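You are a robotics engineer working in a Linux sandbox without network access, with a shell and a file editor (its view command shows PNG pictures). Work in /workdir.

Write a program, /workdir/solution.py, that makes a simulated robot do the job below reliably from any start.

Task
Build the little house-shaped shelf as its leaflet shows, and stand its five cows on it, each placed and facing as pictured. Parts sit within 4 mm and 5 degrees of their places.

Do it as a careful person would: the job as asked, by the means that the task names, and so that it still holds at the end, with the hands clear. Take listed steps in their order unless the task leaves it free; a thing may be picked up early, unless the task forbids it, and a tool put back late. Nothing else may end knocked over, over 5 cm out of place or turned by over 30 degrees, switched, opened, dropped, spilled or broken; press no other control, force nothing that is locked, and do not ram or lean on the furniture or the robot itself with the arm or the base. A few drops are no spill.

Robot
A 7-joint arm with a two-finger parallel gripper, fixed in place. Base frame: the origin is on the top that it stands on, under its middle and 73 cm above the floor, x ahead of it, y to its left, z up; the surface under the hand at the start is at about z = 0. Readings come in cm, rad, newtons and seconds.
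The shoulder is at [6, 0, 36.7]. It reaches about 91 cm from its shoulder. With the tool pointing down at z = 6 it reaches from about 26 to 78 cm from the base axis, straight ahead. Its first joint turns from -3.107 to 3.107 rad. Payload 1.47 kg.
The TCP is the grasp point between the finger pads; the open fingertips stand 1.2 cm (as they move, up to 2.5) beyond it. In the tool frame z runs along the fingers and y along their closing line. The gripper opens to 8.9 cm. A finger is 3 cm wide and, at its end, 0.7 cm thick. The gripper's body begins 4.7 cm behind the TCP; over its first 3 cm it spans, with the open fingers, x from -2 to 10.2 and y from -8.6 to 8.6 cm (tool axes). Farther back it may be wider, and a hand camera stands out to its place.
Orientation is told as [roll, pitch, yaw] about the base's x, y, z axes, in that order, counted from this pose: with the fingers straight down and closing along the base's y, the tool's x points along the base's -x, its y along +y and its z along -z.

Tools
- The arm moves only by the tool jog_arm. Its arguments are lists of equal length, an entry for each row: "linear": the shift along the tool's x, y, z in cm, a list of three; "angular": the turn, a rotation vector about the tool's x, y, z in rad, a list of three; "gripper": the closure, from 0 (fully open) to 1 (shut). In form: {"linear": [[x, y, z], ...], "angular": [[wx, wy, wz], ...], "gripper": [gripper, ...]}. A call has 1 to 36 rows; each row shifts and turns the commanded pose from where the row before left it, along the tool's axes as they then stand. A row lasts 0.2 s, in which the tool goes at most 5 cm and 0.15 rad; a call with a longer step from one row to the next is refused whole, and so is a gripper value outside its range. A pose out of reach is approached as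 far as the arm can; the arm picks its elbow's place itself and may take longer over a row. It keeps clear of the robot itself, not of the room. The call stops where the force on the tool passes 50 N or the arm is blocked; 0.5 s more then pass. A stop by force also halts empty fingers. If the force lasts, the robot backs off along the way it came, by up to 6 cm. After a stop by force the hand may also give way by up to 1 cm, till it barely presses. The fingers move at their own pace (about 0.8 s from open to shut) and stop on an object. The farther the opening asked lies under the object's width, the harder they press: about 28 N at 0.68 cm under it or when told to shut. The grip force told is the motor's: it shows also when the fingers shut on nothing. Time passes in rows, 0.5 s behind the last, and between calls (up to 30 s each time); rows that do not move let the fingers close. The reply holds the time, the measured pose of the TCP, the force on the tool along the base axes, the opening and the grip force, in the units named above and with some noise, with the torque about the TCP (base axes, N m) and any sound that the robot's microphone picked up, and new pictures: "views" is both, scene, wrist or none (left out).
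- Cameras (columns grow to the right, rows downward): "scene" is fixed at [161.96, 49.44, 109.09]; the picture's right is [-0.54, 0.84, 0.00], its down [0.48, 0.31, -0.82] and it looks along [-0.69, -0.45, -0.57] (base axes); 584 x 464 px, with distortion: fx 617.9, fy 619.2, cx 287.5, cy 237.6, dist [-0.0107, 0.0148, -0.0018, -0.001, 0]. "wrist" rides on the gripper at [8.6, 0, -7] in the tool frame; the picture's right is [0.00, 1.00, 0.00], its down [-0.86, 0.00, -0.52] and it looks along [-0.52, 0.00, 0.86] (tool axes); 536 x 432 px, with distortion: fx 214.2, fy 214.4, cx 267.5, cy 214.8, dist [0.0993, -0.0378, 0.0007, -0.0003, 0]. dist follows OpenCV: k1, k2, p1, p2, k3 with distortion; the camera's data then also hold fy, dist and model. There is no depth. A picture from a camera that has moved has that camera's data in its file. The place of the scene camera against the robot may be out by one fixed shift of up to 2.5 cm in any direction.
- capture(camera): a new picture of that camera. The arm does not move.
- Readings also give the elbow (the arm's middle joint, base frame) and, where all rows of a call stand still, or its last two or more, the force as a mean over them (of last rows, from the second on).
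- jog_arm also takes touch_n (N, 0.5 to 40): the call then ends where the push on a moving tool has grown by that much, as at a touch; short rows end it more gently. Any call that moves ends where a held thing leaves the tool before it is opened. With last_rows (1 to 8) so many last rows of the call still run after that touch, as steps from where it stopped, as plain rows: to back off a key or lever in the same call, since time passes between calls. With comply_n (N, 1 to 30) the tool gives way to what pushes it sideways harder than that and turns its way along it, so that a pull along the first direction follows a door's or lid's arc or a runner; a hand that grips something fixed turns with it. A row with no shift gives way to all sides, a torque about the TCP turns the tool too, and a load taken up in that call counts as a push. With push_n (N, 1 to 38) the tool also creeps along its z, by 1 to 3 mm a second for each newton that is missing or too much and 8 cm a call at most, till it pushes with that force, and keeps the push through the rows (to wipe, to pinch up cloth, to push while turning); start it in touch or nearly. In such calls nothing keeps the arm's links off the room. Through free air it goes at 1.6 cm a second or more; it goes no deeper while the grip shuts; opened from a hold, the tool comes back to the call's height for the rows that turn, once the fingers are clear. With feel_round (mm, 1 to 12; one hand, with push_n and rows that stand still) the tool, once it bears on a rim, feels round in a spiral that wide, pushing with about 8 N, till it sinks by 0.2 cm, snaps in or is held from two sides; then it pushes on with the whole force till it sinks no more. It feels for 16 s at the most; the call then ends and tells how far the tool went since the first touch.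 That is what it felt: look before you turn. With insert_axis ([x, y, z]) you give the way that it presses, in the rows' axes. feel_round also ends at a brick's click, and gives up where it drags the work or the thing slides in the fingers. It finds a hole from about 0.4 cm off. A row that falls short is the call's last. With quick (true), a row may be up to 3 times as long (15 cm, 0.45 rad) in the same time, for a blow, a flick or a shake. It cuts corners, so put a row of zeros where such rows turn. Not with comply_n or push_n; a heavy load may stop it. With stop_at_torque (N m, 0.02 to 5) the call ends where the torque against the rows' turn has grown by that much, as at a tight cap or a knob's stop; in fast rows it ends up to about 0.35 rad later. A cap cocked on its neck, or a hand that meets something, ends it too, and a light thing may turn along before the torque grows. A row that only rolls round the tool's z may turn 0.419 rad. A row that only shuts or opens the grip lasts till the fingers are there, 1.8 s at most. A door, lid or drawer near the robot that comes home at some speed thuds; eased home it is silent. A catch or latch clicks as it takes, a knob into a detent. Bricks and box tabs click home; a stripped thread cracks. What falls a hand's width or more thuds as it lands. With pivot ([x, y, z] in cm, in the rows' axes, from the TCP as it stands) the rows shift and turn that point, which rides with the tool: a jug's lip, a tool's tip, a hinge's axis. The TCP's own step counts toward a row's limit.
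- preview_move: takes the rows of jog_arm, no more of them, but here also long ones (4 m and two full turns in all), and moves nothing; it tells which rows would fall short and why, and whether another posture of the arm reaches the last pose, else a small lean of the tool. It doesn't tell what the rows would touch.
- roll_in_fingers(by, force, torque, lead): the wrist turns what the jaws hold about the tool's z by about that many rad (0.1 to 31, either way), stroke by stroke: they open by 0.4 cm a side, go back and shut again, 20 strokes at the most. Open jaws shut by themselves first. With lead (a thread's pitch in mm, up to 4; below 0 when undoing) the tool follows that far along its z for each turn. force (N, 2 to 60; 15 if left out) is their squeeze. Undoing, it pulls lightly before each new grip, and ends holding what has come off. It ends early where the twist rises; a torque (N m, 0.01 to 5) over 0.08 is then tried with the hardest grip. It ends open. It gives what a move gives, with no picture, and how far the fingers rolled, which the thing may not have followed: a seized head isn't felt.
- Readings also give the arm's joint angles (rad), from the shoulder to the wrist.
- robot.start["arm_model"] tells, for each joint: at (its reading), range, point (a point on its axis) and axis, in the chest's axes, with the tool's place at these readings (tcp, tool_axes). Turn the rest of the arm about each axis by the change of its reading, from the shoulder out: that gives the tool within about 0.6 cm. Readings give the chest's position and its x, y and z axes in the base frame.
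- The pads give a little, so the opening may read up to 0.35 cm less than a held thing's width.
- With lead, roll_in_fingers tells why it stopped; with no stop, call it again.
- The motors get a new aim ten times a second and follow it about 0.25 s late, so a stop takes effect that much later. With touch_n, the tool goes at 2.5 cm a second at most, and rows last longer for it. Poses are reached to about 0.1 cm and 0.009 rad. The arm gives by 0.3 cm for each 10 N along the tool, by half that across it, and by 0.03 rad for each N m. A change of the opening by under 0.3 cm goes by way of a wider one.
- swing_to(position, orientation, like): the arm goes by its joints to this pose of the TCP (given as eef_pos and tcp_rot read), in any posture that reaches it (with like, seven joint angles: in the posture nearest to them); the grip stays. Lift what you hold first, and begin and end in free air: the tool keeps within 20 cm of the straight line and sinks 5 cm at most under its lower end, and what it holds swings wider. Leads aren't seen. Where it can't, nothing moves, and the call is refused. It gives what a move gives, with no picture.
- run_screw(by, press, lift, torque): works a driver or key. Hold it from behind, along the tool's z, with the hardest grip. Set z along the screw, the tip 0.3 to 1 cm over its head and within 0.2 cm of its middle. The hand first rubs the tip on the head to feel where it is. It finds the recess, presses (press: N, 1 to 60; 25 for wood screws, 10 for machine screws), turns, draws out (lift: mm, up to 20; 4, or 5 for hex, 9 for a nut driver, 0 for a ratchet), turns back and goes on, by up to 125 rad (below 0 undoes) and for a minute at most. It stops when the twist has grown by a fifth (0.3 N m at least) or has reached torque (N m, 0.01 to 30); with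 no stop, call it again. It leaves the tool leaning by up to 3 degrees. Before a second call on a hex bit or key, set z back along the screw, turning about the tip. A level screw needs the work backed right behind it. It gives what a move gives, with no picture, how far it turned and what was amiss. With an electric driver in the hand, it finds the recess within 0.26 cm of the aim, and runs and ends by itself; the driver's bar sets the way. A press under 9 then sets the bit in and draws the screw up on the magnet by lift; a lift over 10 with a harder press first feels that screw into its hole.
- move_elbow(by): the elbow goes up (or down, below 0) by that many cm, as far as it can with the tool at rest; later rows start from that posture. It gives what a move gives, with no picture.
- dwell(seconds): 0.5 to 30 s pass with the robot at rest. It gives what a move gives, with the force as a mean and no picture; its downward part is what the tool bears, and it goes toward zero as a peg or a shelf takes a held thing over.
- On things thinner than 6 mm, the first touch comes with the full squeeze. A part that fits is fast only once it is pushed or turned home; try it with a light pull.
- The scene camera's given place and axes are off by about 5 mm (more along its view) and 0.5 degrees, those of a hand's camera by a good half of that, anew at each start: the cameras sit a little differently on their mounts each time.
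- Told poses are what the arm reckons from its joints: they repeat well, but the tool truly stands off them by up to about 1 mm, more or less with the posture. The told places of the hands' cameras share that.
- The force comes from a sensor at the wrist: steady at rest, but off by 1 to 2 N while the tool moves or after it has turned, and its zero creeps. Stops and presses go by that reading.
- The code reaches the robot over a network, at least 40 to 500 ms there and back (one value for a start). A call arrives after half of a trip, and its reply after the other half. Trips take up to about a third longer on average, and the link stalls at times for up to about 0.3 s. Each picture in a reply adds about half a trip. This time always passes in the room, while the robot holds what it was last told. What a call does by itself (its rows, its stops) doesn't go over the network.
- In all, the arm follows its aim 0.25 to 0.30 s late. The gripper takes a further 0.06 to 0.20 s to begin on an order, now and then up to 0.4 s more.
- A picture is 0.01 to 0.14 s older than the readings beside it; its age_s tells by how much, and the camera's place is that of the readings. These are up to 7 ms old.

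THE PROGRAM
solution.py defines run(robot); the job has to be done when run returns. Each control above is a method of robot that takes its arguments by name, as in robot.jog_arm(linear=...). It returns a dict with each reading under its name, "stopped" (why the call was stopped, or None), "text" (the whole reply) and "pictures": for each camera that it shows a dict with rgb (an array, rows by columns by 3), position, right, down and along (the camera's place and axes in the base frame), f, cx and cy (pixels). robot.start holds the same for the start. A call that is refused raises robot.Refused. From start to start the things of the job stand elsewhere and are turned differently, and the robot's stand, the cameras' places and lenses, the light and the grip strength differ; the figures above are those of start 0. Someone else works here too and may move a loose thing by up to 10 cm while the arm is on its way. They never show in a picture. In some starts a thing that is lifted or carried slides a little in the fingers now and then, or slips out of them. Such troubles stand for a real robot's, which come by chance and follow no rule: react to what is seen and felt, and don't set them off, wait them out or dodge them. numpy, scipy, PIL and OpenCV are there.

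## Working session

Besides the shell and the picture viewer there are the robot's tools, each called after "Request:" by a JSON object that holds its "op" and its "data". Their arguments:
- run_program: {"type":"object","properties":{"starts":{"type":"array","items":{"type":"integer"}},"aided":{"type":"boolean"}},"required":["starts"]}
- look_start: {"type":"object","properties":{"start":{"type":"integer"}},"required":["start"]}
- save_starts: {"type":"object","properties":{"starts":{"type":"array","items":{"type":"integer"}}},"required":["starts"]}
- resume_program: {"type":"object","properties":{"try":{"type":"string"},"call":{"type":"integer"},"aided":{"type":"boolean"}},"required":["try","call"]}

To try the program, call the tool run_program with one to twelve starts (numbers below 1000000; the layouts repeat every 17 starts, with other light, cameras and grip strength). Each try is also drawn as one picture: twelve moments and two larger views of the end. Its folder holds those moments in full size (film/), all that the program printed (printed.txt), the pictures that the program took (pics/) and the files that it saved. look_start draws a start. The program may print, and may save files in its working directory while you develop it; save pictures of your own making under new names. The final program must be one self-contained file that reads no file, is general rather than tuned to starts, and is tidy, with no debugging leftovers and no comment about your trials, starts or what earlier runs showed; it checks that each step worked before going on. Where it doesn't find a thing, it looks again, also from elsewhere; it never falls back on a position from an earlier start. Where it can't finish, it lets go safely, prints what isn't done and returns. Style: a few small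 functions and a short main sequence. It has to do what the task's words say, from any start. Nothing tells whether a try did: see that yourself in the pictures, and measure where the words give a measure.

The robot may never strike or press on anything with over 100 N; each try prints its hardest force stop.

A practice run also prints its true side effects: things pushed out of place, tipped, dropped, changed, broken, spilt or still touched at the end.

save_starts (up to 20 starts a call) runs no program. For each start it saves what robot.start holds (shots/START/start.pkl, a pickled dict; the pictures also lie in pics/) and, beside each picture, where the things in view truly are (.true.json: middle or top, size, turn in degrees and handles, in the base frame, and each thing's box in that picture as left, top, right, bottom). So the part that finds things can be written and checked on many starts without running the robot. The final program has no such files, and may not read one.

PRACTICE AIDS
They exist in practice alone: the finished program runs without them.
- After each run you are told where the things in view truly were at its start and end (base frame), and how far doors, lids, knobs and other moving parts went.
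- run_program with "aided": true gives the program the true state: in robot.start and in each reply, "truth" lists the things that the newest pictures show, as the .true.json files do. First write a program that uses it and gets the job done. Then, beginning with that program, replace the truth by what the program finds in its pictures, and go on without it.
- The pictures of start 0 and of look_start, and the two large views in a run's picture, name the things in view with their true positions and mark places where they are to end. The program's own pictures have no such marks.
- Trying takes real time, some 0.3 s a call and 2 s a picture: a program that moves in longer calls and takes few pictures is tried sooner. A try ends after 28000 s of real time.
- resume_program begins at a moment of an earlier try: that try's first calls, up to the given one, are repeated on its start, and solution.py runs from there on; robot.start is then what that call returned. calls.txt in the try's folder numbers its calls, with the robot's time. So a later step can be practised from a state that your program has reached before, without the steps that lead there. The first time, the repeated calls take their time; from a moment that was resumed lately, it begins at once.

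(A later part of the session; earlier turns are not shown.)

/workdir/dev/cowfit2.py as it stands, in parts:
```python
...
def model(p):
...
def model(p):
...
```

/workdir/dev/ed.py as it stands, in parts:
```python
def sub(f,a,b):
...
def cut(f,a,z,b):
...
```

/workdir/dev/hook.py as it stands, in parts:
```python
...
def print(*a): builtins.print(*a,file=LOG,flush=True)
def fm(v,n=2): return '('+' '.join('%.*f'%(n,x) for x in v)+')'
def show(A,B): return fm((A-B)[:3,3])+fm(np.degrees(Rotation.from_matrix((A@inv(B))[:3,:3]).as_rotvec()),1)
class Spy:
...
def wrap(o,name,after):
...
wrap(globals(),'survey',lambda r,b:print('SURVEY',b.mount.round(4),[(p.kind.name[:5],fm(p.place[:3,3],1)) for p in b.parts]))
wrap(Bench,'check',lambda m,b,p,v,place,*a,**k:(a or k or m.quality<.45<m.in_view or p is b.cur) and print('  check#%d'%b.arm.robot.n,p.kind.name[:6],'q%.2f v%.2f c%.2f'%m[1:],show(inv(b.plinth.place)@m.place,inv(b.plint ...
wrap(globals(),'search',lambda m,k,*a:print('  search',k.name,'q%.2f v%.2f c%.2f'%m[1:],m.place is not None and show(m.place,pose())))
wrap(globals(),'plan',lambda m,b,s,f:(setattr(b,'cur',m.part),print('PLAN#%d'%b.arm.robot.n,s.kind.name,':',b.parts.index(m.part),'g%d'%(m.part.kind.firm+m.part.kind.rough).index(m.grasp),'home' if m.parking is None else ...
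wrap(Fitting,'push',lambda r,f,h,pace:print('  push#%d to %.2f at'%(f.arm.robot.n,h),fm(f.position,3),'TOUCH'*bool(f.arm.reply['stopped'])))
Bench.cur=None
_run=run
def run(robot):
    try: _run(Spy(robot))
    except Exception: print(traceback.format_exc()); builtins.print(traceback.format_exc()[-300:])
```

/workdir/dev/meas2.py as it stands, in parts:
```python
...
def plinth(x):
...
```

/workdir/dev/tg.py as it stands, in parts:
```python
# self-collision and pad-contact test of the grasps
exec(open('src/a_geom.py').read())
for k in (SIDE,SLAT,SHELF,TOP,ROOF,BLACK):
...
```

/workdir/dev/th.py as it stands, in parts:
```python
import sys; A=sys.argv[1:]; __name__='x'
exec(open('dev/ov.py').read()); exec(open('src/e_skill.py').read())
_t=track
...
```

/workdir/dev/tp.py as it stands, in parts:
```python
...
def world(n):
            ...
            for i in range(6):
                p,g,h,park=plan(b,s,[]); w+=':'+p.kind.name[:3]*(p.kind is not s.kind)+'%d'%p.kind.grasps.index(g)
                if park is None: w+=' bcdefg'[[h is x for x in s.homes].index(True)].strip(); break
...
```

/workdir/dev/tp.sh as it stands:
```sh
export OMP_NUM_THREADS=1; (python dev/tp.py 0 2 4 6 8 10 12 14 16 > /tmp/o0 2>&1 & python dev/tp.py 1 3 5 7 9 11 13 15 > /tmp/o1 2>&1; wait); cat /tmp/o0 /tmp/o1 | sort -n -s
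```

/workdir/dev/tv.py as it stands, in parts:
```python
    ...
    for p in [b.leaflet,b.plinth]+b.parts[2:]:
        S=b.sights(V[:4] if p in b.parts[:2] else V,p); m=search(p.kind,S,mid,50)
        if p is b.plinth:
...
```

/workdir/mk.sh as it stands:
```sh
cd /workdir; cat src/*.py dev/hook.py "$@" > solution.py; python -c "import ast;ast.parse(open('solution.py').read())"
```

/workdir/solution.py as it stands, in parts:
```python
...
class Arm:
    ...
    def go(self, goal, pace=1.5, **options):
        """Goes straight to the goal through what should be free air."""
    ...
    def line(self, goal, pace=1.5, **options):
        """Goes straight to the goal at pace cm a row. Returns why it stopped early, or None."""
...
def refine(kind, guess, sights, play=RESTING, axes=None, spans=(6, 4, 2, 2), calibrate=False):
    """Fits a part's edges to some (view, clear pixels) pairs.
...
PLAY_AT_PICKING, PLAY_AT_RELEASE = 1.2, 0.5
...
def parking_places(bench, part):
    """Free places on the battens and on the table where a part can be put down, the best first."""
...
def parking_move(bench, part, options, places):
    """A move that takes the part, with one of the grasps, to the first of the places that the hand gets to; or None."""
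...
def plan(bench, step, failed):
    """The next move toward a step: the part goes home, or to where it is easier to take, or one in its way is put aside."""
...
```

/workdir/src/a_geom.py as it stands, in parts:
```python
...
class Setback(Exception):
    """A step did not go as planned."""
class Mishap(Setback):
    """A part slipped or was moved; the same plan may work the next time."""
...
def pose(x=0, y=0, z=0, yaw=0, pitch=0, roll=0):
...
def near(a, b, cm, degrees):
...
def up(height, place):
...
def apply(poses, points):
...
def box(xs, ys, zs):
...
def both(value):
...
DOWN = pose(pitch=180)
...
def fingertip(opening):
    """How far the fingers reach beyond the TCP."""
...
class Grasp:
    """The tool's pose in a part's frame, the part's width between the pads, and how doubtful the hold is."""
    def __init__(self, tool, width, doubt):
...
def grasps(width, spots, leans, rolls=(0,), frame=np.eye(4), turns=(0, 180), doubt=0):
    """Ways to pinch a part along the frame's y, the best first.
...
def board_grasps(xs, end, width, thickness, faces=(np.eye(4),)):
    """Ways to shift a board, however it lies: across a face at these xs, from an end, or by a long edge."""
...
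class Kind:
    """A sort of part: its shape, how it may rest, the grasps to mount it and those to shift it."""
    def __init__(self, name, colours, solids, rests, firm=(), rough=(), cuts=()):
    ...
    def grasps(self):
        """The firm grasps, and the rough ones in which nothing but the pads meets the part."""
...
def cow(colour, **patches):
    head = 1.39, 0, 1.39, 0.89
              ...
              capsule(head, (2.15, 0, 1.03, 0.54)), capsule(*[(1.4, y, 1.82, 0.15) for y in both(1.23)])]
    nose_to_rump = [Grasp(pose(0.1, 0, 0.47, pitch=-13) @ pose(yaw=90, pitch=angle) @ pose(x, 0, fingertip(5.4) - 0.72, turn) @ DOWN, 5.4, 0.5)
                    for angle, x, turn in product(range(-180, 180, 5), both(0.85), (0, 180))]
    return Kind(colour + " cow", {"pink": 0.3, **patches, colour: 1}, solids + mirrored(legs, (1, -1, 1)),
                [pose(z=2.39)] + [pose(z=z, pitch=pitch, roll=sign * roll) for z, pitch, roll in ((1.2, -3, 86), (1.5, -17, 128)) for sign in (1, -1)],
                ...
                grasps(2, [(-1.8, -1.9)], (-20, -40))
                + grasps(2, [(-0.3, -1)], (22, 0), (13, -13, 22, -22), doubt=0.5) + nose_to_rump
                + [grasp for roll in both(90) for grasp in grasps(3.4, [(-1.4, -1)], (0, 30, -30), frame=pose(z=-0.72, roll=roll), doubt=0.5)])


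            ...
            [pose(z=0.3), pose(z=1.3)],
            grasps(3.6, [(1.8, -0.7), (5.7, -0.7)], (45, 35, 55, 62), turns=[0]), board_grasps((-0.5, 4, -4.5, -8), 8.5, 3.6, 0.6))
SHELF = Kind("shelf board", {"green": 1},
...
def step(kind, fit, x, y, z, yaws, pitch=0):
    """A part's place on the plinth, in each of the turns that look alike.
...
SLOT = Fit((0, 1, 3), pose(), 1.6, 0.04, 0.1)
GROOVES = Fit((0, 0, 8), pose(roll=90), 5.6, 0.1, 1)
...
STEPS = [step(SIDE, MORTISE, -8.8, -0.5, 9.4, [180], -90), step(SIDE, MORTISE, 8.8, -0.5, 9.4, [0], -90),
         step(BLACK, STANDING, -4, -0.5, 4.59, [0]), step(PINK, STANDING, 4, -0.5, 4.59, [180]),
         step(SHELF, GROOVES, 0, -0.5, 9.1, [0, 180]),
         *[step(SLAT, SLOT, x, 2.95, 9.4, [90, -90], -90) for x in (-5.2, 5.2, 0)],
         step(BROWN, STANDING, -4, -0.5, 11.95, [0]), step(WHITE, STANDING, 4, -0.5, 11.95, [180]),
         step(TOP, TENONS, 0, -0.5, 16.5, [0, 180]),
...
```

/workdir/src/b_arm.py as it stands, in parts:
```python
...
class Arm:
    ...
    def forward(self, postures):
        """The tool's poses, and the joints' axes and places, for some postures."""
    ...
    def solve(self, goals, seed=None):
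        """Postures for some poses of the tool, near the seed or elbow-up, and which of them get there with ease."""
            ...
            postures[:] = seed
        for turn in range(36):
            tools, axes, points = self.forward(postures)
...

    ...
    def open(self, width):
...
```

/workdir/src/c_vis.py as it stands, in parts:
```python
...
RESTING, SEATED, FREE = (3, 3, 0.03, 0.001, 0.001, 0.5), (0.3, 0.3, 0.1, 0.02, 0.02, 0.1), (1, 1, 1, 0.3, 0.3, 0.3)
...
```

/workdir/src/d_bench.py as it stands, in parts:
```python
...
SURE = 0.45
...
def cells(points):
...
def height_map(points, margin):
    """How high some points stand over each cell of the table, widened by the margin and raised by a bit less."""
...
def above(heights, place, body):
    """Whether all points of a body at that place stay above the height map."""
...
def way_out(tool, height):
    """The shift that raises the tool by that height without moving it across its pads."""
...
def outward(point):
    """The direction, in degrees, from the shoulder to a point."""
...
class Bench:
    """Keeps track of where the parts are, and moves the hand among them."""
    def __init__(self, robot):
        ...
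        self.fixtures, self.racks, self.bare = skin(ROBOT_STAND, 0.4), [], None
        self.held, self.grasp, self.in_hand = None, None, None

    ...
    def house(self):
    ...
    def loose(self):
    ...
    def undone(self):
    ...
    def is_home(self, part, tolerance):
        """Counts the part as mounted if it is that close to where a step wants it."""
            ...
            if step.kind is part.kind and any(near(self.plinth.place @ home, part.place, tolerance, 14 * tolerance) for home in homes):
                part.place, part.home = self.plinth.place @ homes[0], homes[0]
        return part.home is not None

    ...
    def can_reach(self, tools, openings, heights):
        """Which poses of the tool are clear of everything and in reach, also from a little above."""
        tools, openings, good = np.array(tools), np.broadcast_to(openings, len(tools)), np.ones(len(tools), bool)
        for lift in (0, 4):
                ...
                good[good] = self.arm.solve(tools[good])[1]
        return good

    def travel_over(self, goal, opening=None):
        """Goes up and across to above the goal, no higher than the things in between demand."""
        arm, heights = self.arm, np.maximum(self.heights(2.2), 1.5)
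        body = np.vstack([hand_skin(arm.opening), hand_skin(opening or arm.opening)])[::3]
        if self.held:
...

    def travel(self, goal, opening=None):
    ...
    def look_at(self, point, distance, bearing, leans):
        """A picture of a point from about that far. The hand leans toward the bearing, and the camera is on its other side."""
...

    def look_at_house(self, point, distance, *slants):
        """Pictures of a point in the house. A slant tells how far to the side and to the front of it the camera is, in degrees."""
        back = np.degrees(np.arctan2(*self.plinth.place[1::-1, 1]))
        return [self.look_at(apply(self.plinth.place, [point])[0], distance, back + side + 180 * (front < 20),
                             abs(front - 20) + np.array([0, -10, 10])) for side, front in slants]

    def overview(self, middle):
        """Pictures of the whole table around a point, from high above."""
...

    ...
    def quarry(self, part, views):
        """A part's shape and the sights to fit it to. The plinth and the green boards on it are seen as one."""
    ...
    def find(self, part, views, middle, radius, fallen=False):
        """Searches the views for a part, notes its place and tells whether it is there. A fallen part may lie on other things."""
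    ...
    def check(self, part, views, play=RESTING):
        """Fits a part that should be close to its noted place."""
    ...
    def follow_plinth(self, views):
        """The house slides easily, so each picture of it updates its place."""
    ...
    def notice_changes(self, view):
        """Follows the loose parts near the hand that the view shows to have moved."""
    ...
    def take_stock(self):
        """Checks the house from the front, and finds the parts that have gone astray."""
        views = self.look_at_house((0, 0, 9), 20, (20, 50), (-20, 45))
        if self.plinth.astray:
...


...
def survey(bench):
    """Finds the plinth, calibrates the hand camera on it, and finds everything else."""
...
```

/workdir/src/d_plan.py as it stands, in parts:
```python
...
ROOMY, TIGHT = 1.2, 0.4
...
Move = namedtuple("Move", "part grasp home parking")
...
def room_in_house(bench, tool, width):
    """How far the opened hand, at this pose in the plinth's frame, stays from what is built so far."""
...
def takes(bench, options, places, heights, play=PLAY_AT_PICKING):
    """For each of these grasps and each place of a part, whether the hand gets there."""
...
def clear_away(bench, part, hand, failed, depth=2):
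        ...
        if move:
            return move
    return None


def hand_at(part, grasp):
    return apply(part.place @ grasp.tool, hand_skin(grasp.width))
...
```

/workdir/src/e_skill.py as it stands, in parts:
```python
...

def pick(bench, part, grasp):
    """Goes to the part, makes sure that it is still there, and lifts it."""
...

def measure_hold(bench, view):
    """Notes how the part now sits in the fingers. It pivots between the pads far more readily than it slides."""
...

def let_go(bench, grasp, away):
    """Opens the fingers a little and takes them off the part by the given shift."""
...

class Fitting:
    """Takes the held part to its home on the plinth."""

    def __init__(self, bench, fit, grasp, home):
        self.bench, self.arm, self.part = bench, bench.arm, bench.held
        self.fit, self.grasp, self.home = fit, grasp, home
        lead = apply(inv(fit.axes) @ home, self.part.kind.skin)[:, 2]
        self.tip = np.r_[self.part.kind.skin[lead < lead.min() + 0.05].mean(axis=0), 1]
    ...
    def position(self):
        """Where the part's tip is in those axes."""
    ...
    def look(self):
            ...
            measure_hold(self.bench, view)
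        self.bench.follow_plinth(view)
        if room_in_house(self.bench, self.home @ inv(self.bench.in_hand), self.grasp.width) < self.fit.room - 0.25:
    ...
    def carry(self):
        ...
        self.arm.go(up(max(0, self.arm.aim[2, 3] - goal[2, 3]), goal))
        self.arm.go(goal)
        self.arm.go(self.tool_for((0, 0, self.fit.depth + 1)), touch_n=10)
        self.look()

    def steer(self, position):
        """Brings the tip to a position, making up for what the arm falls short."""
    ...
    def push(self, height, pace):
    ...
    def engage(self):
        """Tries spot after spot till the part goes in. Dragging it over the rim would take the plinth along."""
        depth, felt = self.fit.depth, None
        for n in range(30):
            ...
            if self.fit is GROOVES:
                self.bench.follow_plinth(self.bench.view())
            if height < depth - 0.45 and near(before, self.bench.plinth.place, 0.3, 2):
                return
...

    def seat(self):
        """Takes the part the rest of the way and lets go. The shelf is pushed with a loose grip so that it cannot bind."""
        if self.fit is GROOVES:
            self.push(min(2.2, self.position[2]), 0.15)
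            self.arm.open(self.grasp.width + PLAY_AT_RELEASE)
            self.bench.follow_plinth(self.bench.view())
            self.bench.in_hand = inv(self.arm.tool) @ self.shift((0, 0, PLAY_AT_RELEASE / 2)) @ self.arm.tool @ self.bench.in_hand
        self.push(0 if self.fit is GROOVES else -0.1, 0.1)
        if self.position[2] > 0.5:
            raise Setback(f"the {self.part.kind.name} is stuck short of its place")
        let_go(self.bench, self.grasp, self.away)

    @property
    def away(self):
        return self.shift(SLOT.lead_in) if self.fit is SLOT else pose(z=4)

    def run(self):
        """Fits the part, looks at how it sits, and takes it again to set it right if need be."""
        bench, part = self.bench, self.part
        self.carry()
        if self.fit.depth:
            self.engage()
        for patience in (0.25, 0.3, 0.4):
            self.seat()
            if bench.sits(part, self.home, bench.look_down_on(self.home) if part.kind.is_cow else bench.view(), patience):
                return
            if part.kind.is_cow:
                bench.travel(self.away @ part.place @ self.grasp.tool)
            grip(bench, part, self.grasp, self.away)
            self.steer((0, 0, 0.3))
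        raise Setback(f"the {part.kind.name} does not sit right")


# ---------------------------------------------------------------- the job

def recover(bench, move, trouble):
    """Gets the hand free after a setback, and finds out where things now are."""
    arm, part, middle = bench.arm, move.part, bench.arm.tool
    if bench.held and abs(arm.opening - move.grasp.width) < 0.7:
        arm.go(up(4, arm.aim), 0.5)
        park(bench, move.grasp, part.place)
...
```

View /workdir/v/a.png

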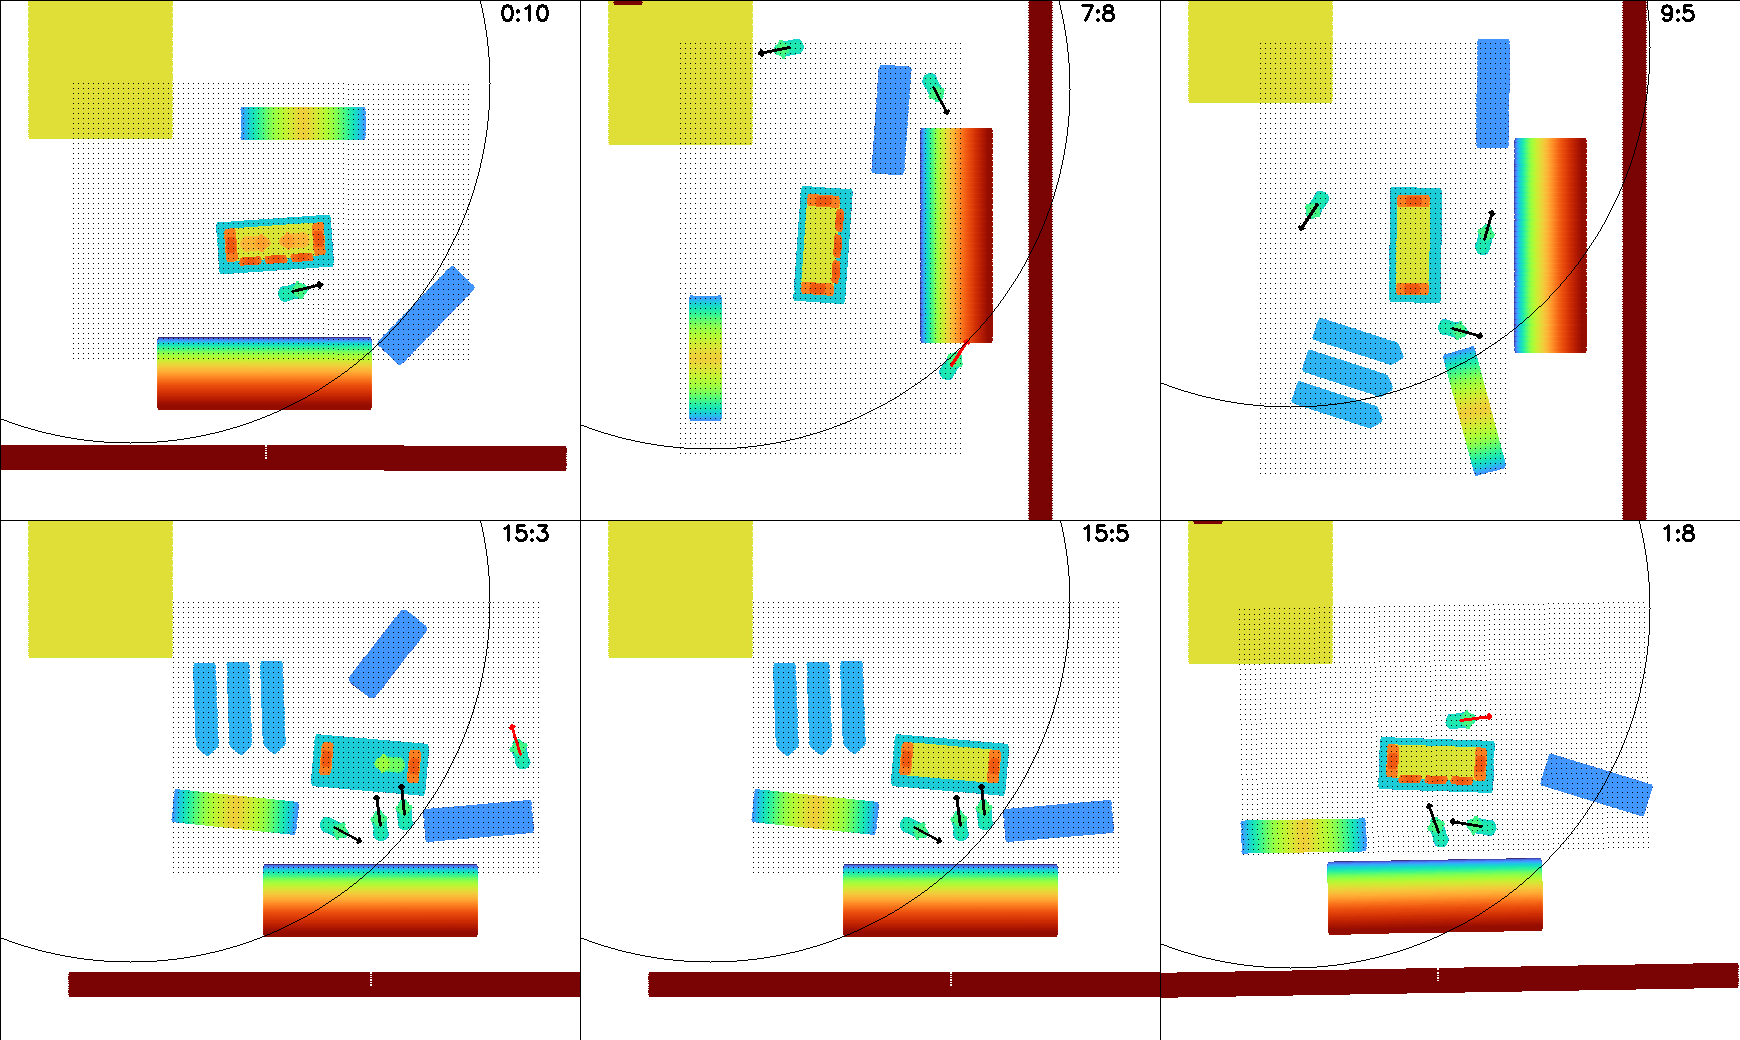

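```bash
cd /workdir && cat > /tmp/rc.py <<'E'
__name__='x'
exec(open('dev/tp.py').read())
b=world(15); a=b.arm; np.set_printoptions(suppress=True,precision=2)
print(a.model['range'].T)
for e in (-.2,0,.1,.2,.3,.4,.55,.7):
    t,ax,pt=a.forward(np.array([[0,1.2,0,e,0,0,0.]])); print(e,norm(pt[0,5]-pt[0,1]).round(1),norm(t[0,:3,3]-pt[0,5]).round(1))
print(pt[0],ax[0])
p=b.parts[11]; print(p.place)
for n in range(17):
    b=world(n); print(n,[(p.kind.name[:4],round(norm(p.place[:2,3]-(6,0)))) for p in b.loose() if norm(p.place[:2,3]-(6,0))>70],round(norm(b.plinth.place[:2,3]-(6,0))))
E
python /tmp/rc.py; cat runs/01[234]_*/log.txt | grep -o 'q([^)]*)' | tr -d 'q()' | awk '{print $4}' | sort -n | uniq -c | head -4
```

```text
[[-3.05 -2.02 -3.05 -0.05 -3.05 -1.66 -3.05]
 [ 3.05  2.06  3.05  3.16  3.05  3.11  3.05]]
-0.2 62.0 25.8
0 63.6 25.8
0.1 64.2 25.8
0.2 64.6 25.8
0.3 64.8 25.8
0.4 64.9 25.8
0.55 64.7 25.8
0.7 64.2 25.8
[[ 5.99  0.01 36.7 ]
 [ 5.99  0.01 36.7 ]
 [33.3   0.01 47.31]
 [35.21  0.01 42.43]
 [70.12  0.02 38.68]
 [70.12  0.02 38.68]
 [81.76  0.01 42.74]] [[ 0.    0.    1.  ]
 [-0.    1.    0.  ]
 [ 0.93  0.    0.36]
 [-0.    1.   -0.  ]
 [ 0.95  0.   -0.32]
 [-0.    1.   -0.  ]
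 [ 0.95  0.   -0.32]]
[[ -0.29  -0.96   0.    84.1 ]
 [  0.96  -0.29   0.   -30.3 ]
 [  0.     0.     1.     2.39]
 [  0.     0.     0.     1.  ]]
0 [('top ', 75)] 43
1 [('top ', 71), ('pink', 71)] 43
2 [('top ', 77)] 43
3 [('top ', 78), ('side', 74), ('pink', 79)] 47
4 [('top ', 80), ('side', 78)] 50
5 [('top ', 73), ('side', 70)] 45
6 [('top ', 72), ('blac', 80)] 40
7 [('roof', 71), ('brow', 73)] 38
8 [('top ', 74)] 42
9 [('roof', 81), ('slat', 72)] 47
10 [('top ', 75), ('pink', 79)] 41
11 [('roof', 75), ('slat', 71)] 45
12 [('top ', 81), ('side', 79), ('side', 70)] 54
13 [('roof', 74)] 36
14 [('top ', 70)] 41
15 [('top ', 82), ('side', 78), ('pink', 84)] 58
16 [('top ', 78), ('side', 72), ('blac', 77)] 47
      9 0.5
     16 0.6
     34 0.7
     70 0.8
```

```bash
cd /workdir && cat > /tmp/rc.py <<'E'
__name__='x'
exec(open('dev/tp.py').read()); np.set_printoptions(suppress=True,precision=2,linewidth=200)
def upto(n,k):
    b=world(n)
    for s in STEPS[:k]:
        p=[p for p in b.loose() if p.kind is s.kind][0]; p.home=s.homes[0]; p.place=b.plinth.place@p.home
    return b
b=upto(15,5); s=STEPS[5]
for x in (1.8,4,5.7,7):
  for l in (15,25,35,45,62,75):
    g=grasps(3.6,[(x,-.7)],[l])[0]; o=[]
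    for h in s.homes:
        q,ok=b.arm.solve([b.plinth.place@pose(z=z)@h@g.tool for z in (0,3,7)]); o+=[round(room_in_house(b,h@g.tool,3.6),2),ok*1,q[0,3].round(2)]
    print(x,l,*o)
for n in range(17):
    o=[]
    for k in (2,3,8,9):
        b=upto(n,k); s=STEPS[k]; g=s.kind.firm[5]; h=[h for h in s.homes if h[1,2]<0][-1]
        q,ok=b.arm.solve([b.plinth.place@pose(z=z)@h@g.tool for z in (0,5)])
        if not ok.all(): print(n,k,ok,q[0])
E
python /tmp/rc.py
```

```text
1.8 15 -0.97 [1 1 1] 1.59 0.2 [0 0 0] 0.55
1.8 25 -0.99 [1 1 1] 1.64 0.2 [0 0 0] 0.55
1.8 35 -0.99 [1 1 1] 1.68 0.2 [0 0 0] 0.55
1.8 45 -1.0 [1 1 1] 1.7 0.2 [0 0 0] 0.55
1.8 62 -0.99 [1 1 1] 1.7 0.2 [1 1 1] 0.7
1.8 75 -0.98 [1 1 1] 1.63 0.2 [1 1 1] 1.14
4 15 -0.93 [1 1 1] 1.62 0.2 [0 0 0] 0.55
4 25 -0.97 [1 1 1] 1.67 0.2 [0 0 0] 0.55
4 35 -0.93 [1 1 1] 1.7 0.2 [0 0 0] 0.55
4 45 -0.73 [1 1 1] 1.72 0.2 [0 0 0] 0.55
4 62 -0.7 [1 1 1] 1.7 0.2 [1 1 1] 0.7
4 75 -0.65 [1 1 1] 1.63 0.2 [1 1 1] 1.13
5.7 15 -0.98 [1 1 1] 1.64 0.2 [0 0 0] 0.55
5.7 25 -0.74 [1 1 1] 1.69 0.2 [0 0 0] 0.55
5.7 35 -0.65 [1 1 1] 1.72 0.2 [0 0 0] 0.55
5.7 45 -0.65 [1 1 1] 1.73 0.2 [0 0 0] 0.55
5.7 62 -0.64 [1 1 1] 1.7 0.2 [1 1 0] 0.68
5.7 75 -0.36 [1 1 1] 1.62 0.18 [1 1 1] 1.12
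7 15 -0.65 [1 1 1] 1.66 0.15 [0 0 0] 0.55
7 25 -0.65 [1 1 1] 1.7 0.17 [0 0 0] 0.55
7 35 -0.58 [1 1 1] 1.73 0.24 [0 0 0] 0.55
7 45 -0.45 [1 1 1] 1.73 0.3 [0 0 0] 0.55
7 62 -0.36 [1 1 1] 1.7 0.38 [1 1 0] 0.66
7 75 0.15 [1 1 1] 1.62 0.42 [1 1 1] 1.11
7 8 [ True False] [-1.96  0.26  0.84  2.48  0.3   0.82 -2.9 ]
10 9 [ True False] [ 0.29  0.35 -0.76  2.35 -0.18  0.89  2.9 ]
13 9 [False  True] [ 0.73  0.1  -0.75  2.62 -0.64  0.74  2.9 ]
```

```bash
cd /workdir/dev && cat > p.py <<'E'
from ed import *
f='a_geom.py'
sub(f,'grasps(3.6, [(1.8, -0.7), (5.7, -0.7)], (45, 35, 55, 62), turns=[0]), board_grasps(','''grasps(3.6, [(1.8, -0.7), (5.7, -0.7)], (45, 35, 55, 66), turns=[0])
            + grasps(3.6, [(1.8, -0.33), (5.7, -0.33)], (45, 35, 55), turns=[0], doubt=0.6),
            board_grasps(''')
cut(f,'    nose_to_rump =','    return Kind(colour','''    nose_to_rump = [Grasp(pose(0.1, 0, 0.47, pitch=-13) @ pose(yaw=90 + skew, pitch=angle)
                          @ pose(side * (1.55 - depth), 0, fingertip(5.3) - depth, turn) @ DOWN, 5.3, 0.6 + abs(skew) / 50)
                    for skew, depth, angles in ((0, 0.72, range(-180, 180, 5)), (20, 1.1, both(50)), (-20, 1.1, both(50)))
                    for angle, side, turn in product(angles, (1, -1), (0, 180))]
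''')
sub(f,'+ grasps(2, [(-0.3, -1)], (22, 0), (13, -13, 22, -22), doubt=0.5) + nose_to_rump','''+ [grasp for spot, leans in (((-0.6, -1.4), (0, 24)), ((-1.9, -1.5), (-20, -40)))
                   for grasp in grasps(2, [spot], leans, (12, -12, 20, -20), doubt=0.2)] + nose_to_rump''')
sub('b_arm.py','for turn in range(36):','for turn in range(48 if seed is None else 24):')
cut('d_bench.py','        tools, openings, good = np.array','        return good','''        tools, openings = np.array(tools), np.broadcast_to(openings, len(tools))
        good = np.array([tool[2, 2] < 0.2 and above(heights, tool, hand) and above(heights, way_out(tool, 4) @ tool, hand[::3])
                         for tool, hand in zip(tools, map(hand_skin, openings))], bool)
        if good.any():
            postures, reached = self.arm.solve(tools[good])
            good[good] = reached & self.arm.solve(up(4, tools[good]), postures)[1]
''')
f='d_plan.py'
sub(f,'''def hand_at(part''','''def dragging_move(bench, part):
    """A move that draws a lying part, under the shut fingertips, toward open table and into easy reach; or None."""
    heights, tops = bench.heights(TIGHT, [part]), height_map(part.points, 0.45)
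    others = np.vstack([bench.fixtures] + [other.points for other in bench.others(part)])
    others = cKDTree(others[::3, :2])

    def trouble(shift):
        points = apply(shift @ part.place, part.kind.probes)[:, :2]
        return (np.maximum(0, 3 - others.query(points)[0]) ** 2 + 0.2 * np.maximum(0, abs(norm(points, axis=1) - 50) - 15)).mean()

    shifts = sorted((pose(*apply(pose(yaw=yaw), [(length, 0, 0)])[0]) for yaw, length in product(range(0, 360, 20), (4, 8))), key=trouble)
    spots = [(*spot[:2], tops[cells(spot)]) for spot in apply(part.place, box((0, 3, -3, 6, -6), (0, 1.5, -1.5), [0]))]
    for shift, spot in product(shifts[:6], [spot for spot in spots if 0 < spot[2] < 6]):
        tools = [pose(*spot, outward(spot) + 180 + side) @ grasp.tool
                 for lean, side in product((0, 30, 50), (0, 45, -45, 90, -90)) for grasp in grasps(0, [(0, 0.1)], [lean])]
        for tool in compress(tools, bench.can_reach(tools, 0, heights) & bench.can_reach(shift @ tools, 0, heights)):
            return Move(part, Grasp(inv(part.place) @ tool, 0, 0), None, shift @ part.place)
    return None


def hand_at(part''')
sub(f,'''            return move
    raise Setback(f"the hand''','''            return move
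    for part in bench.loose():
        if part.kind is step.kind and ways and (move := dragging_move(bench, part)):
            return move
    raise Setback(f"the hand''')
sub('dev/tp.py',"'%d'%p.kind.grasps.index(g)","('%d'%p.kind.grasps.index(g) if g.width else 'DRAG')")
E
python p.py; cd ..; time sh dev/tp.sh
```

```text
0 13 sid:3 sid:6 bla:4b pin:4b she:1 sla:0b sla:14P:8b sla:19P:0b bro:0P:4d whi:5e top:DRAGP:1 yel:11P:0 roo:0
1 9 sid:2 sid:0 bla:4b pin:4b she:1 sla:0b sla:0b sla:0b bro:18P:4d whi:2P:5e top:2 yel:0 roo:0
2 9 sid:2 sid:0 bla:0P:4b pin:4b she:1 sla:15P:8b sla:15P:8b sla:15P:8b bro:1P:4d whi:5e top:0 yel:0 roo:0
3 9 sid:16P:0 sid:23P:0 bla:4b pin:129P:4b she:1 sla:0b sla:0b sla:0b bro:10P:4d whi:12P:5e top:0 yel:0 roo:0
4 11 sid:37P:3 sid:493P:16P:0 bla:4b pin:4b she:1 sla:0b sla:0b sla:0b bro:4d whi:2P:5e top:2 yel:0 roo:0
5 8 sid:21P:3 sid:16P:0 bla:4b pin:4b she:1 sla:0b sla:0b sla:1b bro:4d whi:11P:5e top:0 yel:0 roo:0
6 8 sid:2 sid:0 bla:192P:4b pin:0P:4b she:1 sla:0b sla:0b sla:0b bro:roo0P:4d whi:8c top:0 yel:0 roo:0
7 13 sid:2 sid:0 bla:4c pin:4b she:1 sla:15P:8b sla:15P:0b sla:14P:3 bro:DRAGP:roo0P:25P:8b whi:0P:5e top:0 yel:10P:0 roo:0
8 10 sid:3 sid:16P:0 bla:4b pin:4b she:1 sla:0b sla:15P:0b sla:14P:0b bro:1P:4d whi:5e top:1 yel:1 roo:0
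9 11 sid:0 sid:0 bla:0P:4b pin:0P:4b she:1 sla:15P:0b sla:16P:1b sla:16P:1b bro:0P:4d whi:5e top:0 yel:0 roo:3
10 5 sid:0 sid:16P:0 bla:4b pin:4b she:1 sla:0b sla:0b sla:1b bro:4d whi:8c top:0 yel:0 roo:0
11 7 sid:1 sid:0 bla:5b pin:4b she:1 sla:1b sla:16P:1b sla:14P:1b bro:0P:4d whi:5e top:0 yel:0 roo:2
12 13 sid:16P:0 sid:493P:16P:0 bla:4b pin:0P:4b she:1 sla:2b sla:0b sla:0b bro:4d whi:0P:5e top:2 yel:4 roo:0
13 5 sid:0 sid:0 bla:4b pin:4b she:10 sla:0b sla:0b sla:1b bro:4d whi:8c top:1 yel:0 roo:1
14 7 sid:0 sid:3P:6 bla:0P:4b pin:4b she:5 sla:0b sla:1b sla:14P:8b bro:4d whi:0P:5e top:0 yel:0 roo:0
15 14 sid:0 sid:99P:2P:0 bla:4b pin:DRAGP:4b she:1 sla:roo0P:3b sla:0b sla:2b bro:4d whi:0P:5e top:0 yel:0 roo:0
16 7 sid:16P:0 sid:16P:0 bla:4b pin:4b she:1 sla:0b sla:1b sla:15P:0b bro:4d whi:13P:5e top:2 yel:0 roo:0
real	1m26.134s
user	2m43.751s
sys	0m1.046s
```

```bash
cd /workdir && cat > /tmp/rc.py <<'E'
__name__='x'
exec(open('dev/tp.py').read()); np.set_printoptions(suppress=True,precision=2,linewidth=200)
for n,i in ((15,11),(7,12)):
    b=world(n); p=b.parts[i]; H=b.heights(TIGHT,b.loose()); print(n)
    G={(skew,angle,side,turn):Grasp(pose(0.1, 0, 0.47, pitch=-13) @ pose(yaw=90 + skew, pitch=angle) @ pose(side * (1.55 - depth), 0, fingertip(5.3) - depth, turn) @ DOWN, 5.3,0) for depth in [.95] for skew in (0,20,-20,30,-30) for angle in (20,-20,30,-30,40,-40,50,-50,60,-60) for side in (1,-1) for turn in (0,180)}
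    G.update({('s',l,r,t):grasps(2,[sp],[l],[r],turns=[t])[0] for sp,ls in (((-.6,-1.3),(0,27,35)),((-1.9,-1.4),(-10,-20,-30,-40,-55))) for l in ls for r in (0,12,-12,20,-20,30,-30) for t in (0,180)})
    T=np.array([p.place@g.tool for g in G.values()]); ik=b.arm.solve(T)[1]; ok=takes(b,list(G.values()),[p.place],H)[:,0]
    print('ik',[k for k,o in zip(G,ik) if o][:30] if n==15 else ik.sum()); print('ok',[k for k,o in zip(G,ok) if o])
E
python /tmp/rc.py
```

```text
15
ik [(-20, 50, 1, 0), (-20, 50, 1, 180), (-20, 60, 1, 0), (-20, 60, 1, 180), (-20, 60, -1, 0), (-20, 60, -1, 180), (-30, 50, 1, 0), (-30, 50, 1, 180), (-30, 50, -1, 0), (-30, 50, -1, 180), (-30, 60, 1, 0), (-30, 60, 1, 180), (-30, 60, -1, 0), (-30, 60, -1, 180), ('s', 35, -30, 0), ('s', 35, -30, 180)]
ok [(-20, 50, 1, 0), (-20, 50, 1, 180), (-20, 60, 1, 0), (-20, 60, -1, 0), (-30, 50, 1, 0), (-30, 50, 1, 180), (-30, 50, -1, 0), (-30, 50, -1, 180), (-30, 60, 1, 0), (-30, 60, -1, 0), ('s', 35, -30, 0), ('s', 35, -30, 180)]
7
ik 134
ok [('s', -10, -12, 0), ('s', -10, -20, 0), ('s', -10, -30, 0), ('s', -20, -20, 0), ('s', -20, -30, 0), ('s', -20, -30, 180), ('s', -30, -30, 0), ('s', -30, -30, 180)]
```

```bash
cd /workdir/dev && cat > p.py <<'E'
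from ed import *
f='a_geom.py'
sub(f,'(20, 1.1, both(50)), (-20, 1.1, both(50))','(23, 0.95, both(55)), (-23, 0.95, both(55))')
sub(f,'(((-0.6, -1.4), (0, 24)), ((-1.9, -1.5), (-20, -40)))','(((-0.6, -1.3), (0, 24)), ((-1.9, -1.3), (-10, -25, -40)))')
f='e_skill.py'
cut(f,'def pick(','def measure_hold','''def approach(bench, part, grasp, opening):
    """Goes to just over the part and makes sure that it is still there. Returns the shift from the grasp up to there."""
    planned, tool = part.place, part.place @ grasp.tool
    under = part.points[norm(part.points[:, :2] - tool[:2, 3], axis=1) < 6]
    hover = way_out(tool, under[:, 2].max() + 1.5 - hand_at(part, grasp)[:, 2].min())
    bench.travel(hover @ tool, opening)
    view = bench.view()
    bench.notice_changes(view)
    part.astray = not bench.find(part, [view], planned[:3, 3], 12) or not near(planned, part.place, 1, 10)
    if part.astray:
        raise Mishap(f"the {part.kind.name} is not where it was")
    return hover


def grip(bench, part, grasp, hover):
    """Comes in from the side of the shift hover and shuts the fingers on the part."""
    arm, tool = bench.arm, part.place @ grasp.tool
    arm.go(hover @ tool)
    part.astray, bench.escape = True, hover
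    if arm.line(tool, 0.4, touch_n=6) and not near(arm.tool, tool, 0.3, 2):
        raise Setback(f"the fingers met something beside the {part.kind.name}")
    arm.open(0)
    if abs(arm.opening - grasp.width) > 0.5 + grasp.doubt:
        raise Setback(f"the {part.kind.name} is not properly between the fingers")
    if not part.kind.is_cow:
        part.place = bench.check(part, [bench.view()]).place
    bench.held, bench.grasp, bench.in_hand, arm.held_width = part, grasp, inv(arm.tool) @ part.place, arm.opening


def pick(bench, part, grasp):
    grip(bench, part, grasp, approach(bench, part, grasp, grasp.width + PLAY_AT_PICKING))
    bench.arm.go(up(3, bench.arm.aim), 0.6)


def drag(bench, part, grasp, place):
    """Presses the shut fingertips lightly on a part and draws it along the table."""
    arm, hover = bench.arm, approach(bench, part, grasp, 6)
    arm.open(0)
    part.astray, bench.escape = True, hover
    if not arm.line(up(-1, part.place @ grasp.tool), 0.08, touch_n=4):
        raise Setback(f"the fingers missed the {part.kind.name}")
    arm.line(pose(*(place - part.place)[:2, 3]) @ arm.aim, 0.4, touch_n=15)
    arm.go(hover @ arm.aim, 0.5)


''')
cut(f,'def let_go(','class Fitting','''def let_go(bench, away):
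    """Opens the fingers a little and takes them off the part by the given shift."""
    arm, part = bench.arm, bench.held
    part.place, bench.held = arm.tool @ bench.in_hand, None
    arm.open(max(bench.grasp.width, arm.held_width or 0) + PLAY_AT_RELEASE)
    arm.go(away @ arm.aim, 0.5)


def park(bench, place):
    """Puts the held part down."""
    arm, part, tool = bench.arm, bench.held, place @ bench.grasp.tool
    bench.travel(up(4, tool))
    arm.line(tool, 0.25, touch_n=5)
    let_go(bench, way_out(tool, 5))
    part.place = place
    part.astray = not bench.find(part, [bench.view()], place[:3, 3], 8) or not near(place, part.place, 1.5, 20)


''')
sub(f,'''    def __init__(self, bench, fit, grasp, home):
        self.bench, self.arm, self.part = bench, bench.arm, bench.held
        self.fit, self.grasp, self.home = fit, grasp, home
        lead = apply(inv(fit.axes)''','''    def __init__(self, bench, step, home):
        self.bench, self.arm, self.part, self.grasp = bench, bench.arm, bench.held, bench.grasp
        self.fit, self.upright, self.home = step.fit, step.homes[0], home
        lead = apply(inv(self.fit.axes)''')
sub(f,'self.bench.follow_plinth(view)','self.bench.follow_plinth([view])')
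sub(f,'depth, felt = self.fit.depth, None','depth = self.fit.depth')
sub(f,'''                self.bench.follow_plinth(self.bench.view())
            if height''','''                self.bench.follow_plinth([self.bench.view()])
            if height''')
sub(f,'''        self.arm.go(goal)
''','''        self.arm.go(goal)
        self.bench.escape = self.shift((0, 0, self.fit.depth + 1))
''')
cut(f,'    def seat(self)',None,'''    def seat(self):
        """Takes the part the rest of the way and lets go. The shelf is pushed with a loose grip so that it cannot bind."""
        if self.fit is GROOVES:
            self.push(min(2.2, self.position[2]), 0.15)
            self.arm.open(self.grasp.width + PLAY_AT_RELEASE)
            self.bench.in_hand = inv(self.arm.tool) @ self.shift((0, 0, PLAY_AT_RELEASE / 2)) @ self.arm.tool @ self.bench.in_hand
            self.bench.follow_plinth([self.bench.view()])
        self.push(0 if self.fit is GROOVES else -0.1, 0.1)
        self.bench.escape = self.shift(SLOT.lead_in) if self.fit is SLOT else pose(z=4)
        let_go(self.bench, self.bench.escape)

    def sits(self, tolerance):
        """Measures where the part has come to rest."""
        bench, part = self.bench, self.part
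        views = bench.look_at_house(self.home[:3, 3], 14, (0, 0), (0, -25)) if part.kind.is_cow else [bench.view()]
        bench.follow_plinth(views)
        part.place = bench.plinth.place @ self.upright if part.kind.is_cow else self.shift((0, 0, self.left)) @ bench.plinth.place @ self.home
        match = bench.check(part, views, SEATED)
        if match.quality < SURE:
            raise Setback(f"the {part.kind.name} did not stay where it was put")
        part.place = match.place
        return bench.is_home(part, tolerance)

    def run(self):
        """Fits the part, looks at how it sits, and takes a board again to set it right if need be."""
        self.carry()
        if self.fit.depth:
            self.engage()
        for tolerance in (0.3, 0.35, 0.4):
            self.seat()
            if self.sits(tolerance) or self.part.kind.is_cow:
                return
            grip(self.bench, self.part, self.grasp, self.bench.escape)
            self.bench.escape = self.shift((0, 0, self.fit.depth + 1))
            self.steer((0, 0, max(0.3, self.position[2])))
        raise Setback(f"the {self.part.kind.name} does not sit right")


# ---------------------------------------------------------------- the job

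def free_hand(bench):
    """After a setback: puts down what the fingers still hold, or else opens them, and backs off."""
    arm, part = bench.arm, bench.held
    holding = part is not None and arm.opening > 0.3
    arm.open(0 if holding else arm.opening + PLAY_AT_RELEASE * (arm.closure == 1))
    arm.line(bench.escape @ arm.aim, 0.4)
    bench.escape = pose()
    if holding and arm.opening > 0.3:
        arm.held_width = arm.opening
        move = parking_move(bench, part, [bench.grasp], parking_places(bench, part))
        park(bench, move.parking if move else part.place)
    elif part:
        part.place, bench.held = pose(*(arm.tool @ bench.in_hand)[:2, 3]) @ part.kind.rests[0], None


def perform(bench, step, move):
    if not move.grasp.width:
        return drag(bench, move.part, move.grasp, move.parking)
    pick(bench, move.part, move.grasp)
    if move.home is None:
        return park(bench, move.parking)
    Fitting(bench, step, move.home).run()


def build(bench):
    """Works on the first step that is not done, till a last look finds them all done."""
    failed, shaken = [], False
    for _ in range(80):
        move = None
        try:
            if shaken:
                free_hand(bench)
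            if shaken or not bench.undone() or any(part.astray for part in bench.parts):
                bench.take_stock()
            if not bench.undone():
                return
            shaken, move = False, plan(bench, bench.undone()[0], failed)
            perform(bench, bench.undone()[0], move)
        except (Setback, bench.arm.robot.Refused) as trouble:
            print("Setback:", trouble)
            failed.append(None if isinstance(trouble, Mishap) or not move else move.grasp)
            shaken = True
            if len(failed) > 20:
                break
    free_hand(bench)


def run(robot):
    bench = Bench(robot)
    try:
        survey(bench)
        build(bench)
    except (Setback, robot.Refused) as trouble:
        print("Setback:", trouble)
    for step in bench.undone():
        print(f"Not done: the {step.kind.name} is not in its place.")
''')
sub(f,'''        self.bench.escape = self.shift(SLOT.lead_in)''','''        self.left = self.position[2]
        self.bench.escape = self.shift(SLOT.lead_in)''')
f='d_bench.py'
sub(f,'self.held, self.grasp, self.in_hand = None, None, None','self.held, self.grasp, self.in_hand, self.escape = None, None, None, pose()')
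sub(f,'part.place, part.home = self.plinth.place @ homes[0], homes[0]','part.place, part.home, part.astray = self.plinth.place @ homes[0], homes[0], False')
sub(f,'''        arm, heights = self.arm, np.maximum(self.heights(2.2), 1.5)
''','''        arm, heights, self.escape = self.arm, np.maximum(self.heights(2.2), 1.5), pose()
''')
cut(f,'    def look_at_house','    def overview','''    def look_at_house(self, point, distance, *slants):
        """Pictures of a point in the house. A slant tells how far the hand is turned from the front, and how far it leans that way."""
        front = np.degrees(np.arctan2(*-self.plinth.place[1::-1, 1]))
        return [self.look_at(apply(self.plinth.place, [point])[0], distance, front + side, (lean, lean - 10, lean + 10)) for side, lean in slants]

''')
sub(f,'self.look_at_house((0, 0, 9), 20, (20, 50), (-20, 45))','self.look_at_house((0, 0, 9), 18, (160, -35), (200, -25))')
f='dev/hook.py'
cut(f,"wrap(Bench,'check'","wrap(globals(),'plan'",'''wrap(Bench,'check',lambda m,b,p,v,*a,**k:(m.quality<.45<m.in_view or p is b.cur or (a and not near(m.place,p.place,.2,3))) and print('  check#%d'%b.arm.robot.n,p.kind.name[:6],'q%.2f v%.2f c%.2f'%m[1:],show(inv(b.plinth.place)@m.place,inv(b.plinth.place)@p.place)))
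_find=Bench.find
def find_(b,p,v,mid,r,fallen=False):
    old=p.place; ok=_find(b,p,v,mid,r,fallen)
    if b.bare is None and ok: return ok
    m=p.place is not None and refine(b.quarry(p,v)[0],p.place,b.quarry(p,v)[1],SEATED,spans=(2,))
    print('  find#%d'%b.arm.robot.n,p.kind.name[:6],ok,'FALLEN'*fallen,m and 'q%.2f v%.2f'%m[1:3],m and (show(p.place,old) if old is not None and not fallen else fm(p.place[:3,3],1)+fm(Rotation.from_matrix(p.place[:3,:3]).as_euler('ZYX',degrees=True),0)),[(t['centre'],t['yaw'],t['tilt']) for t in b.arm.reply.get('truth',[]) if p.kind.name in t['name'] and (fallen or not ok)] or '')
    return ok
Bench.find=find_
wrap(globals(),'track',lambda m,k,place,*a:(m.quality<.6 or not near(m.place,place,.08,.6)) and print('  track#%d'%SPY[0].n,k.name[:6],'q%.2f v%.2f'%m[1:3],show(inv(SPY[0].b.plinth.place)@m.place,inv(SPY[0].b.plinth.place)@place)))
''')
sub(f,"'g%d'%(m.part.kind.firm+m.part.kind.rough).index(m.grasp)","'g%d'%m.part.kind.grasps.index(m.grasp) if m.grasp.width else 'DRAG'")
sub(f,"    try: _run(Spy(robot))","    SPY[:]=[Spy(robot)]\n    try: _run(SPY[0])")
sub(f,"Bench.cur=None","Bench.cur=None; SPY=[]")
E
python p.py; cd ..; sh mk.sh; python -m pyflakes solution.py 2>&1 | head; python dev/tv.py runs/013_start{2,3,7,10} runs/007_start4 runs/008_start{5,9,12,15}
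```

```text
python3.13: No module named pyflakesTraceback (most recent call last):
  File "/workdir/dev/tv.py", line 20, in <module>
    p.place=m.place; e=err(p.kind,m.place,tr)
            ^^^^^^^
AttributeError: 'list' object has no attribute 'place'
```

```bash
cd /workdir && sed -i 's/m=search(p.kind,S,mid,50)/m=best(search(p.kind,S,mid,50))/' dev/tv.py && export OMP_NUM_THREADS=1 && (python dev/tv.py runs/013_start{2,3,7,10} runs/012_start{0,1,6} & python dev/tv.py runs/007_start4 runs/008_start{5,9,12,15} runs/013_start{8,14} runs/012_start13; wait)
```

```text
007_start4 35 leafl q0.33 v0.61 e0.2 0 up1 z0.0 | cuts 0.74 0.05 | pink  q0.55 v1.00 e0.3 -2 up1 z2.4 | brown q0.78 v0.67 e23.8 105 up1 z2.4 | white q0.60 v0.71 e19.2 -108 up-1 z1.5 | black q0.62 v1.00 e0.2 -2 up1 z2.4
013_start2 61 leafl q0.49 v0.81 e0.2 0 up1 z0.0 | cuts 0.75 0.04 | yello q0.70 v1.00 e0.1 -0 up1 z2.4 | pink  q0.52 v1.00 e0.1 -1 up1 z2.4 | brown q0.69 v1.00 e0.1 1 up1 z2.4
008_start5 34 leafl q0.92 v0.55 e33.4 -5 up1 z0.0 | cuts 0.74 0.09
008_start9 33 cuts 0.74 0.03 | shelf q0.66 v1.00 e0.2 -0 up1 z0.5
013_start3 58 cuts 0.75 0.03 | brown q0.63 v1.00 e0.1 0 up1 z2.4 | black q0.48 v1.00 e0.0 -0 up1 z2.4
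008_start12 34 cuts 0.74 0.14 | pink  q0.74 v1.00 e0.4 5 up1 z2.4 | brown q0.64 v1.00 e0.4 -1 up1 z2.4
008_start15 34 leafl q0.85 v0.51 e28.0 6 up1 z-0.1 | cuts 0.74 0.06 | yello q0.65 v1.00 e0.4 3 up1 z2.4 | pink  q0.59 v1.00 e0.7 6 up1 z2.4
013_start7 63 cuts 0.75 0.06
013_start8 62 cuts 0.75 0.06 | yello q0.66 v1.00 e0.1 1 up1 z2.4 | pink  q0.63 v1.00 e0.1 -0 up1 z2.4 | brown q0.70 v0.97 e42.2 -28 up1 z2.4
013_start10 62 leafl q0.54 v0.76 e32.4 2 up1 z-0.0 | cuts 0.75 0.04 | yello q0.67 v1.00 e0.1 -0 up1 z2.4 | pink  q0.67 v1.00 e0.2 -0 up1 z2.4
013_start14 61 leafl q0.41 v0.78 e0.6 1 up1 z0.0 | cuts 0.75 0.06 | yello q0.66 v1.00 e0.1 -1 up1 z2.4
012_start0 61 cuts 0.75 0.06 | white q0.69 v1.00 e0.2 -0 up1 z2.4
012_start13 60 leafl q0.52 v0.71 e0.7 -0 up1 z0.0 | cuts 0.74 0.06
012_start1 61 cuts 0.75 0.09 | brown q0.70 v1.00 e0.1 -0 up1 z2.4
012_start6 63 cuts 0.75 0.07 | yello q0.69 v1.00 e0.1 -1 up1 z2.4 | pink  q0.68 v1.00 e0.1 -0 up1 z2.4 | brown q0.58 v0.97 e45.1 -112 up1 z2.4
```

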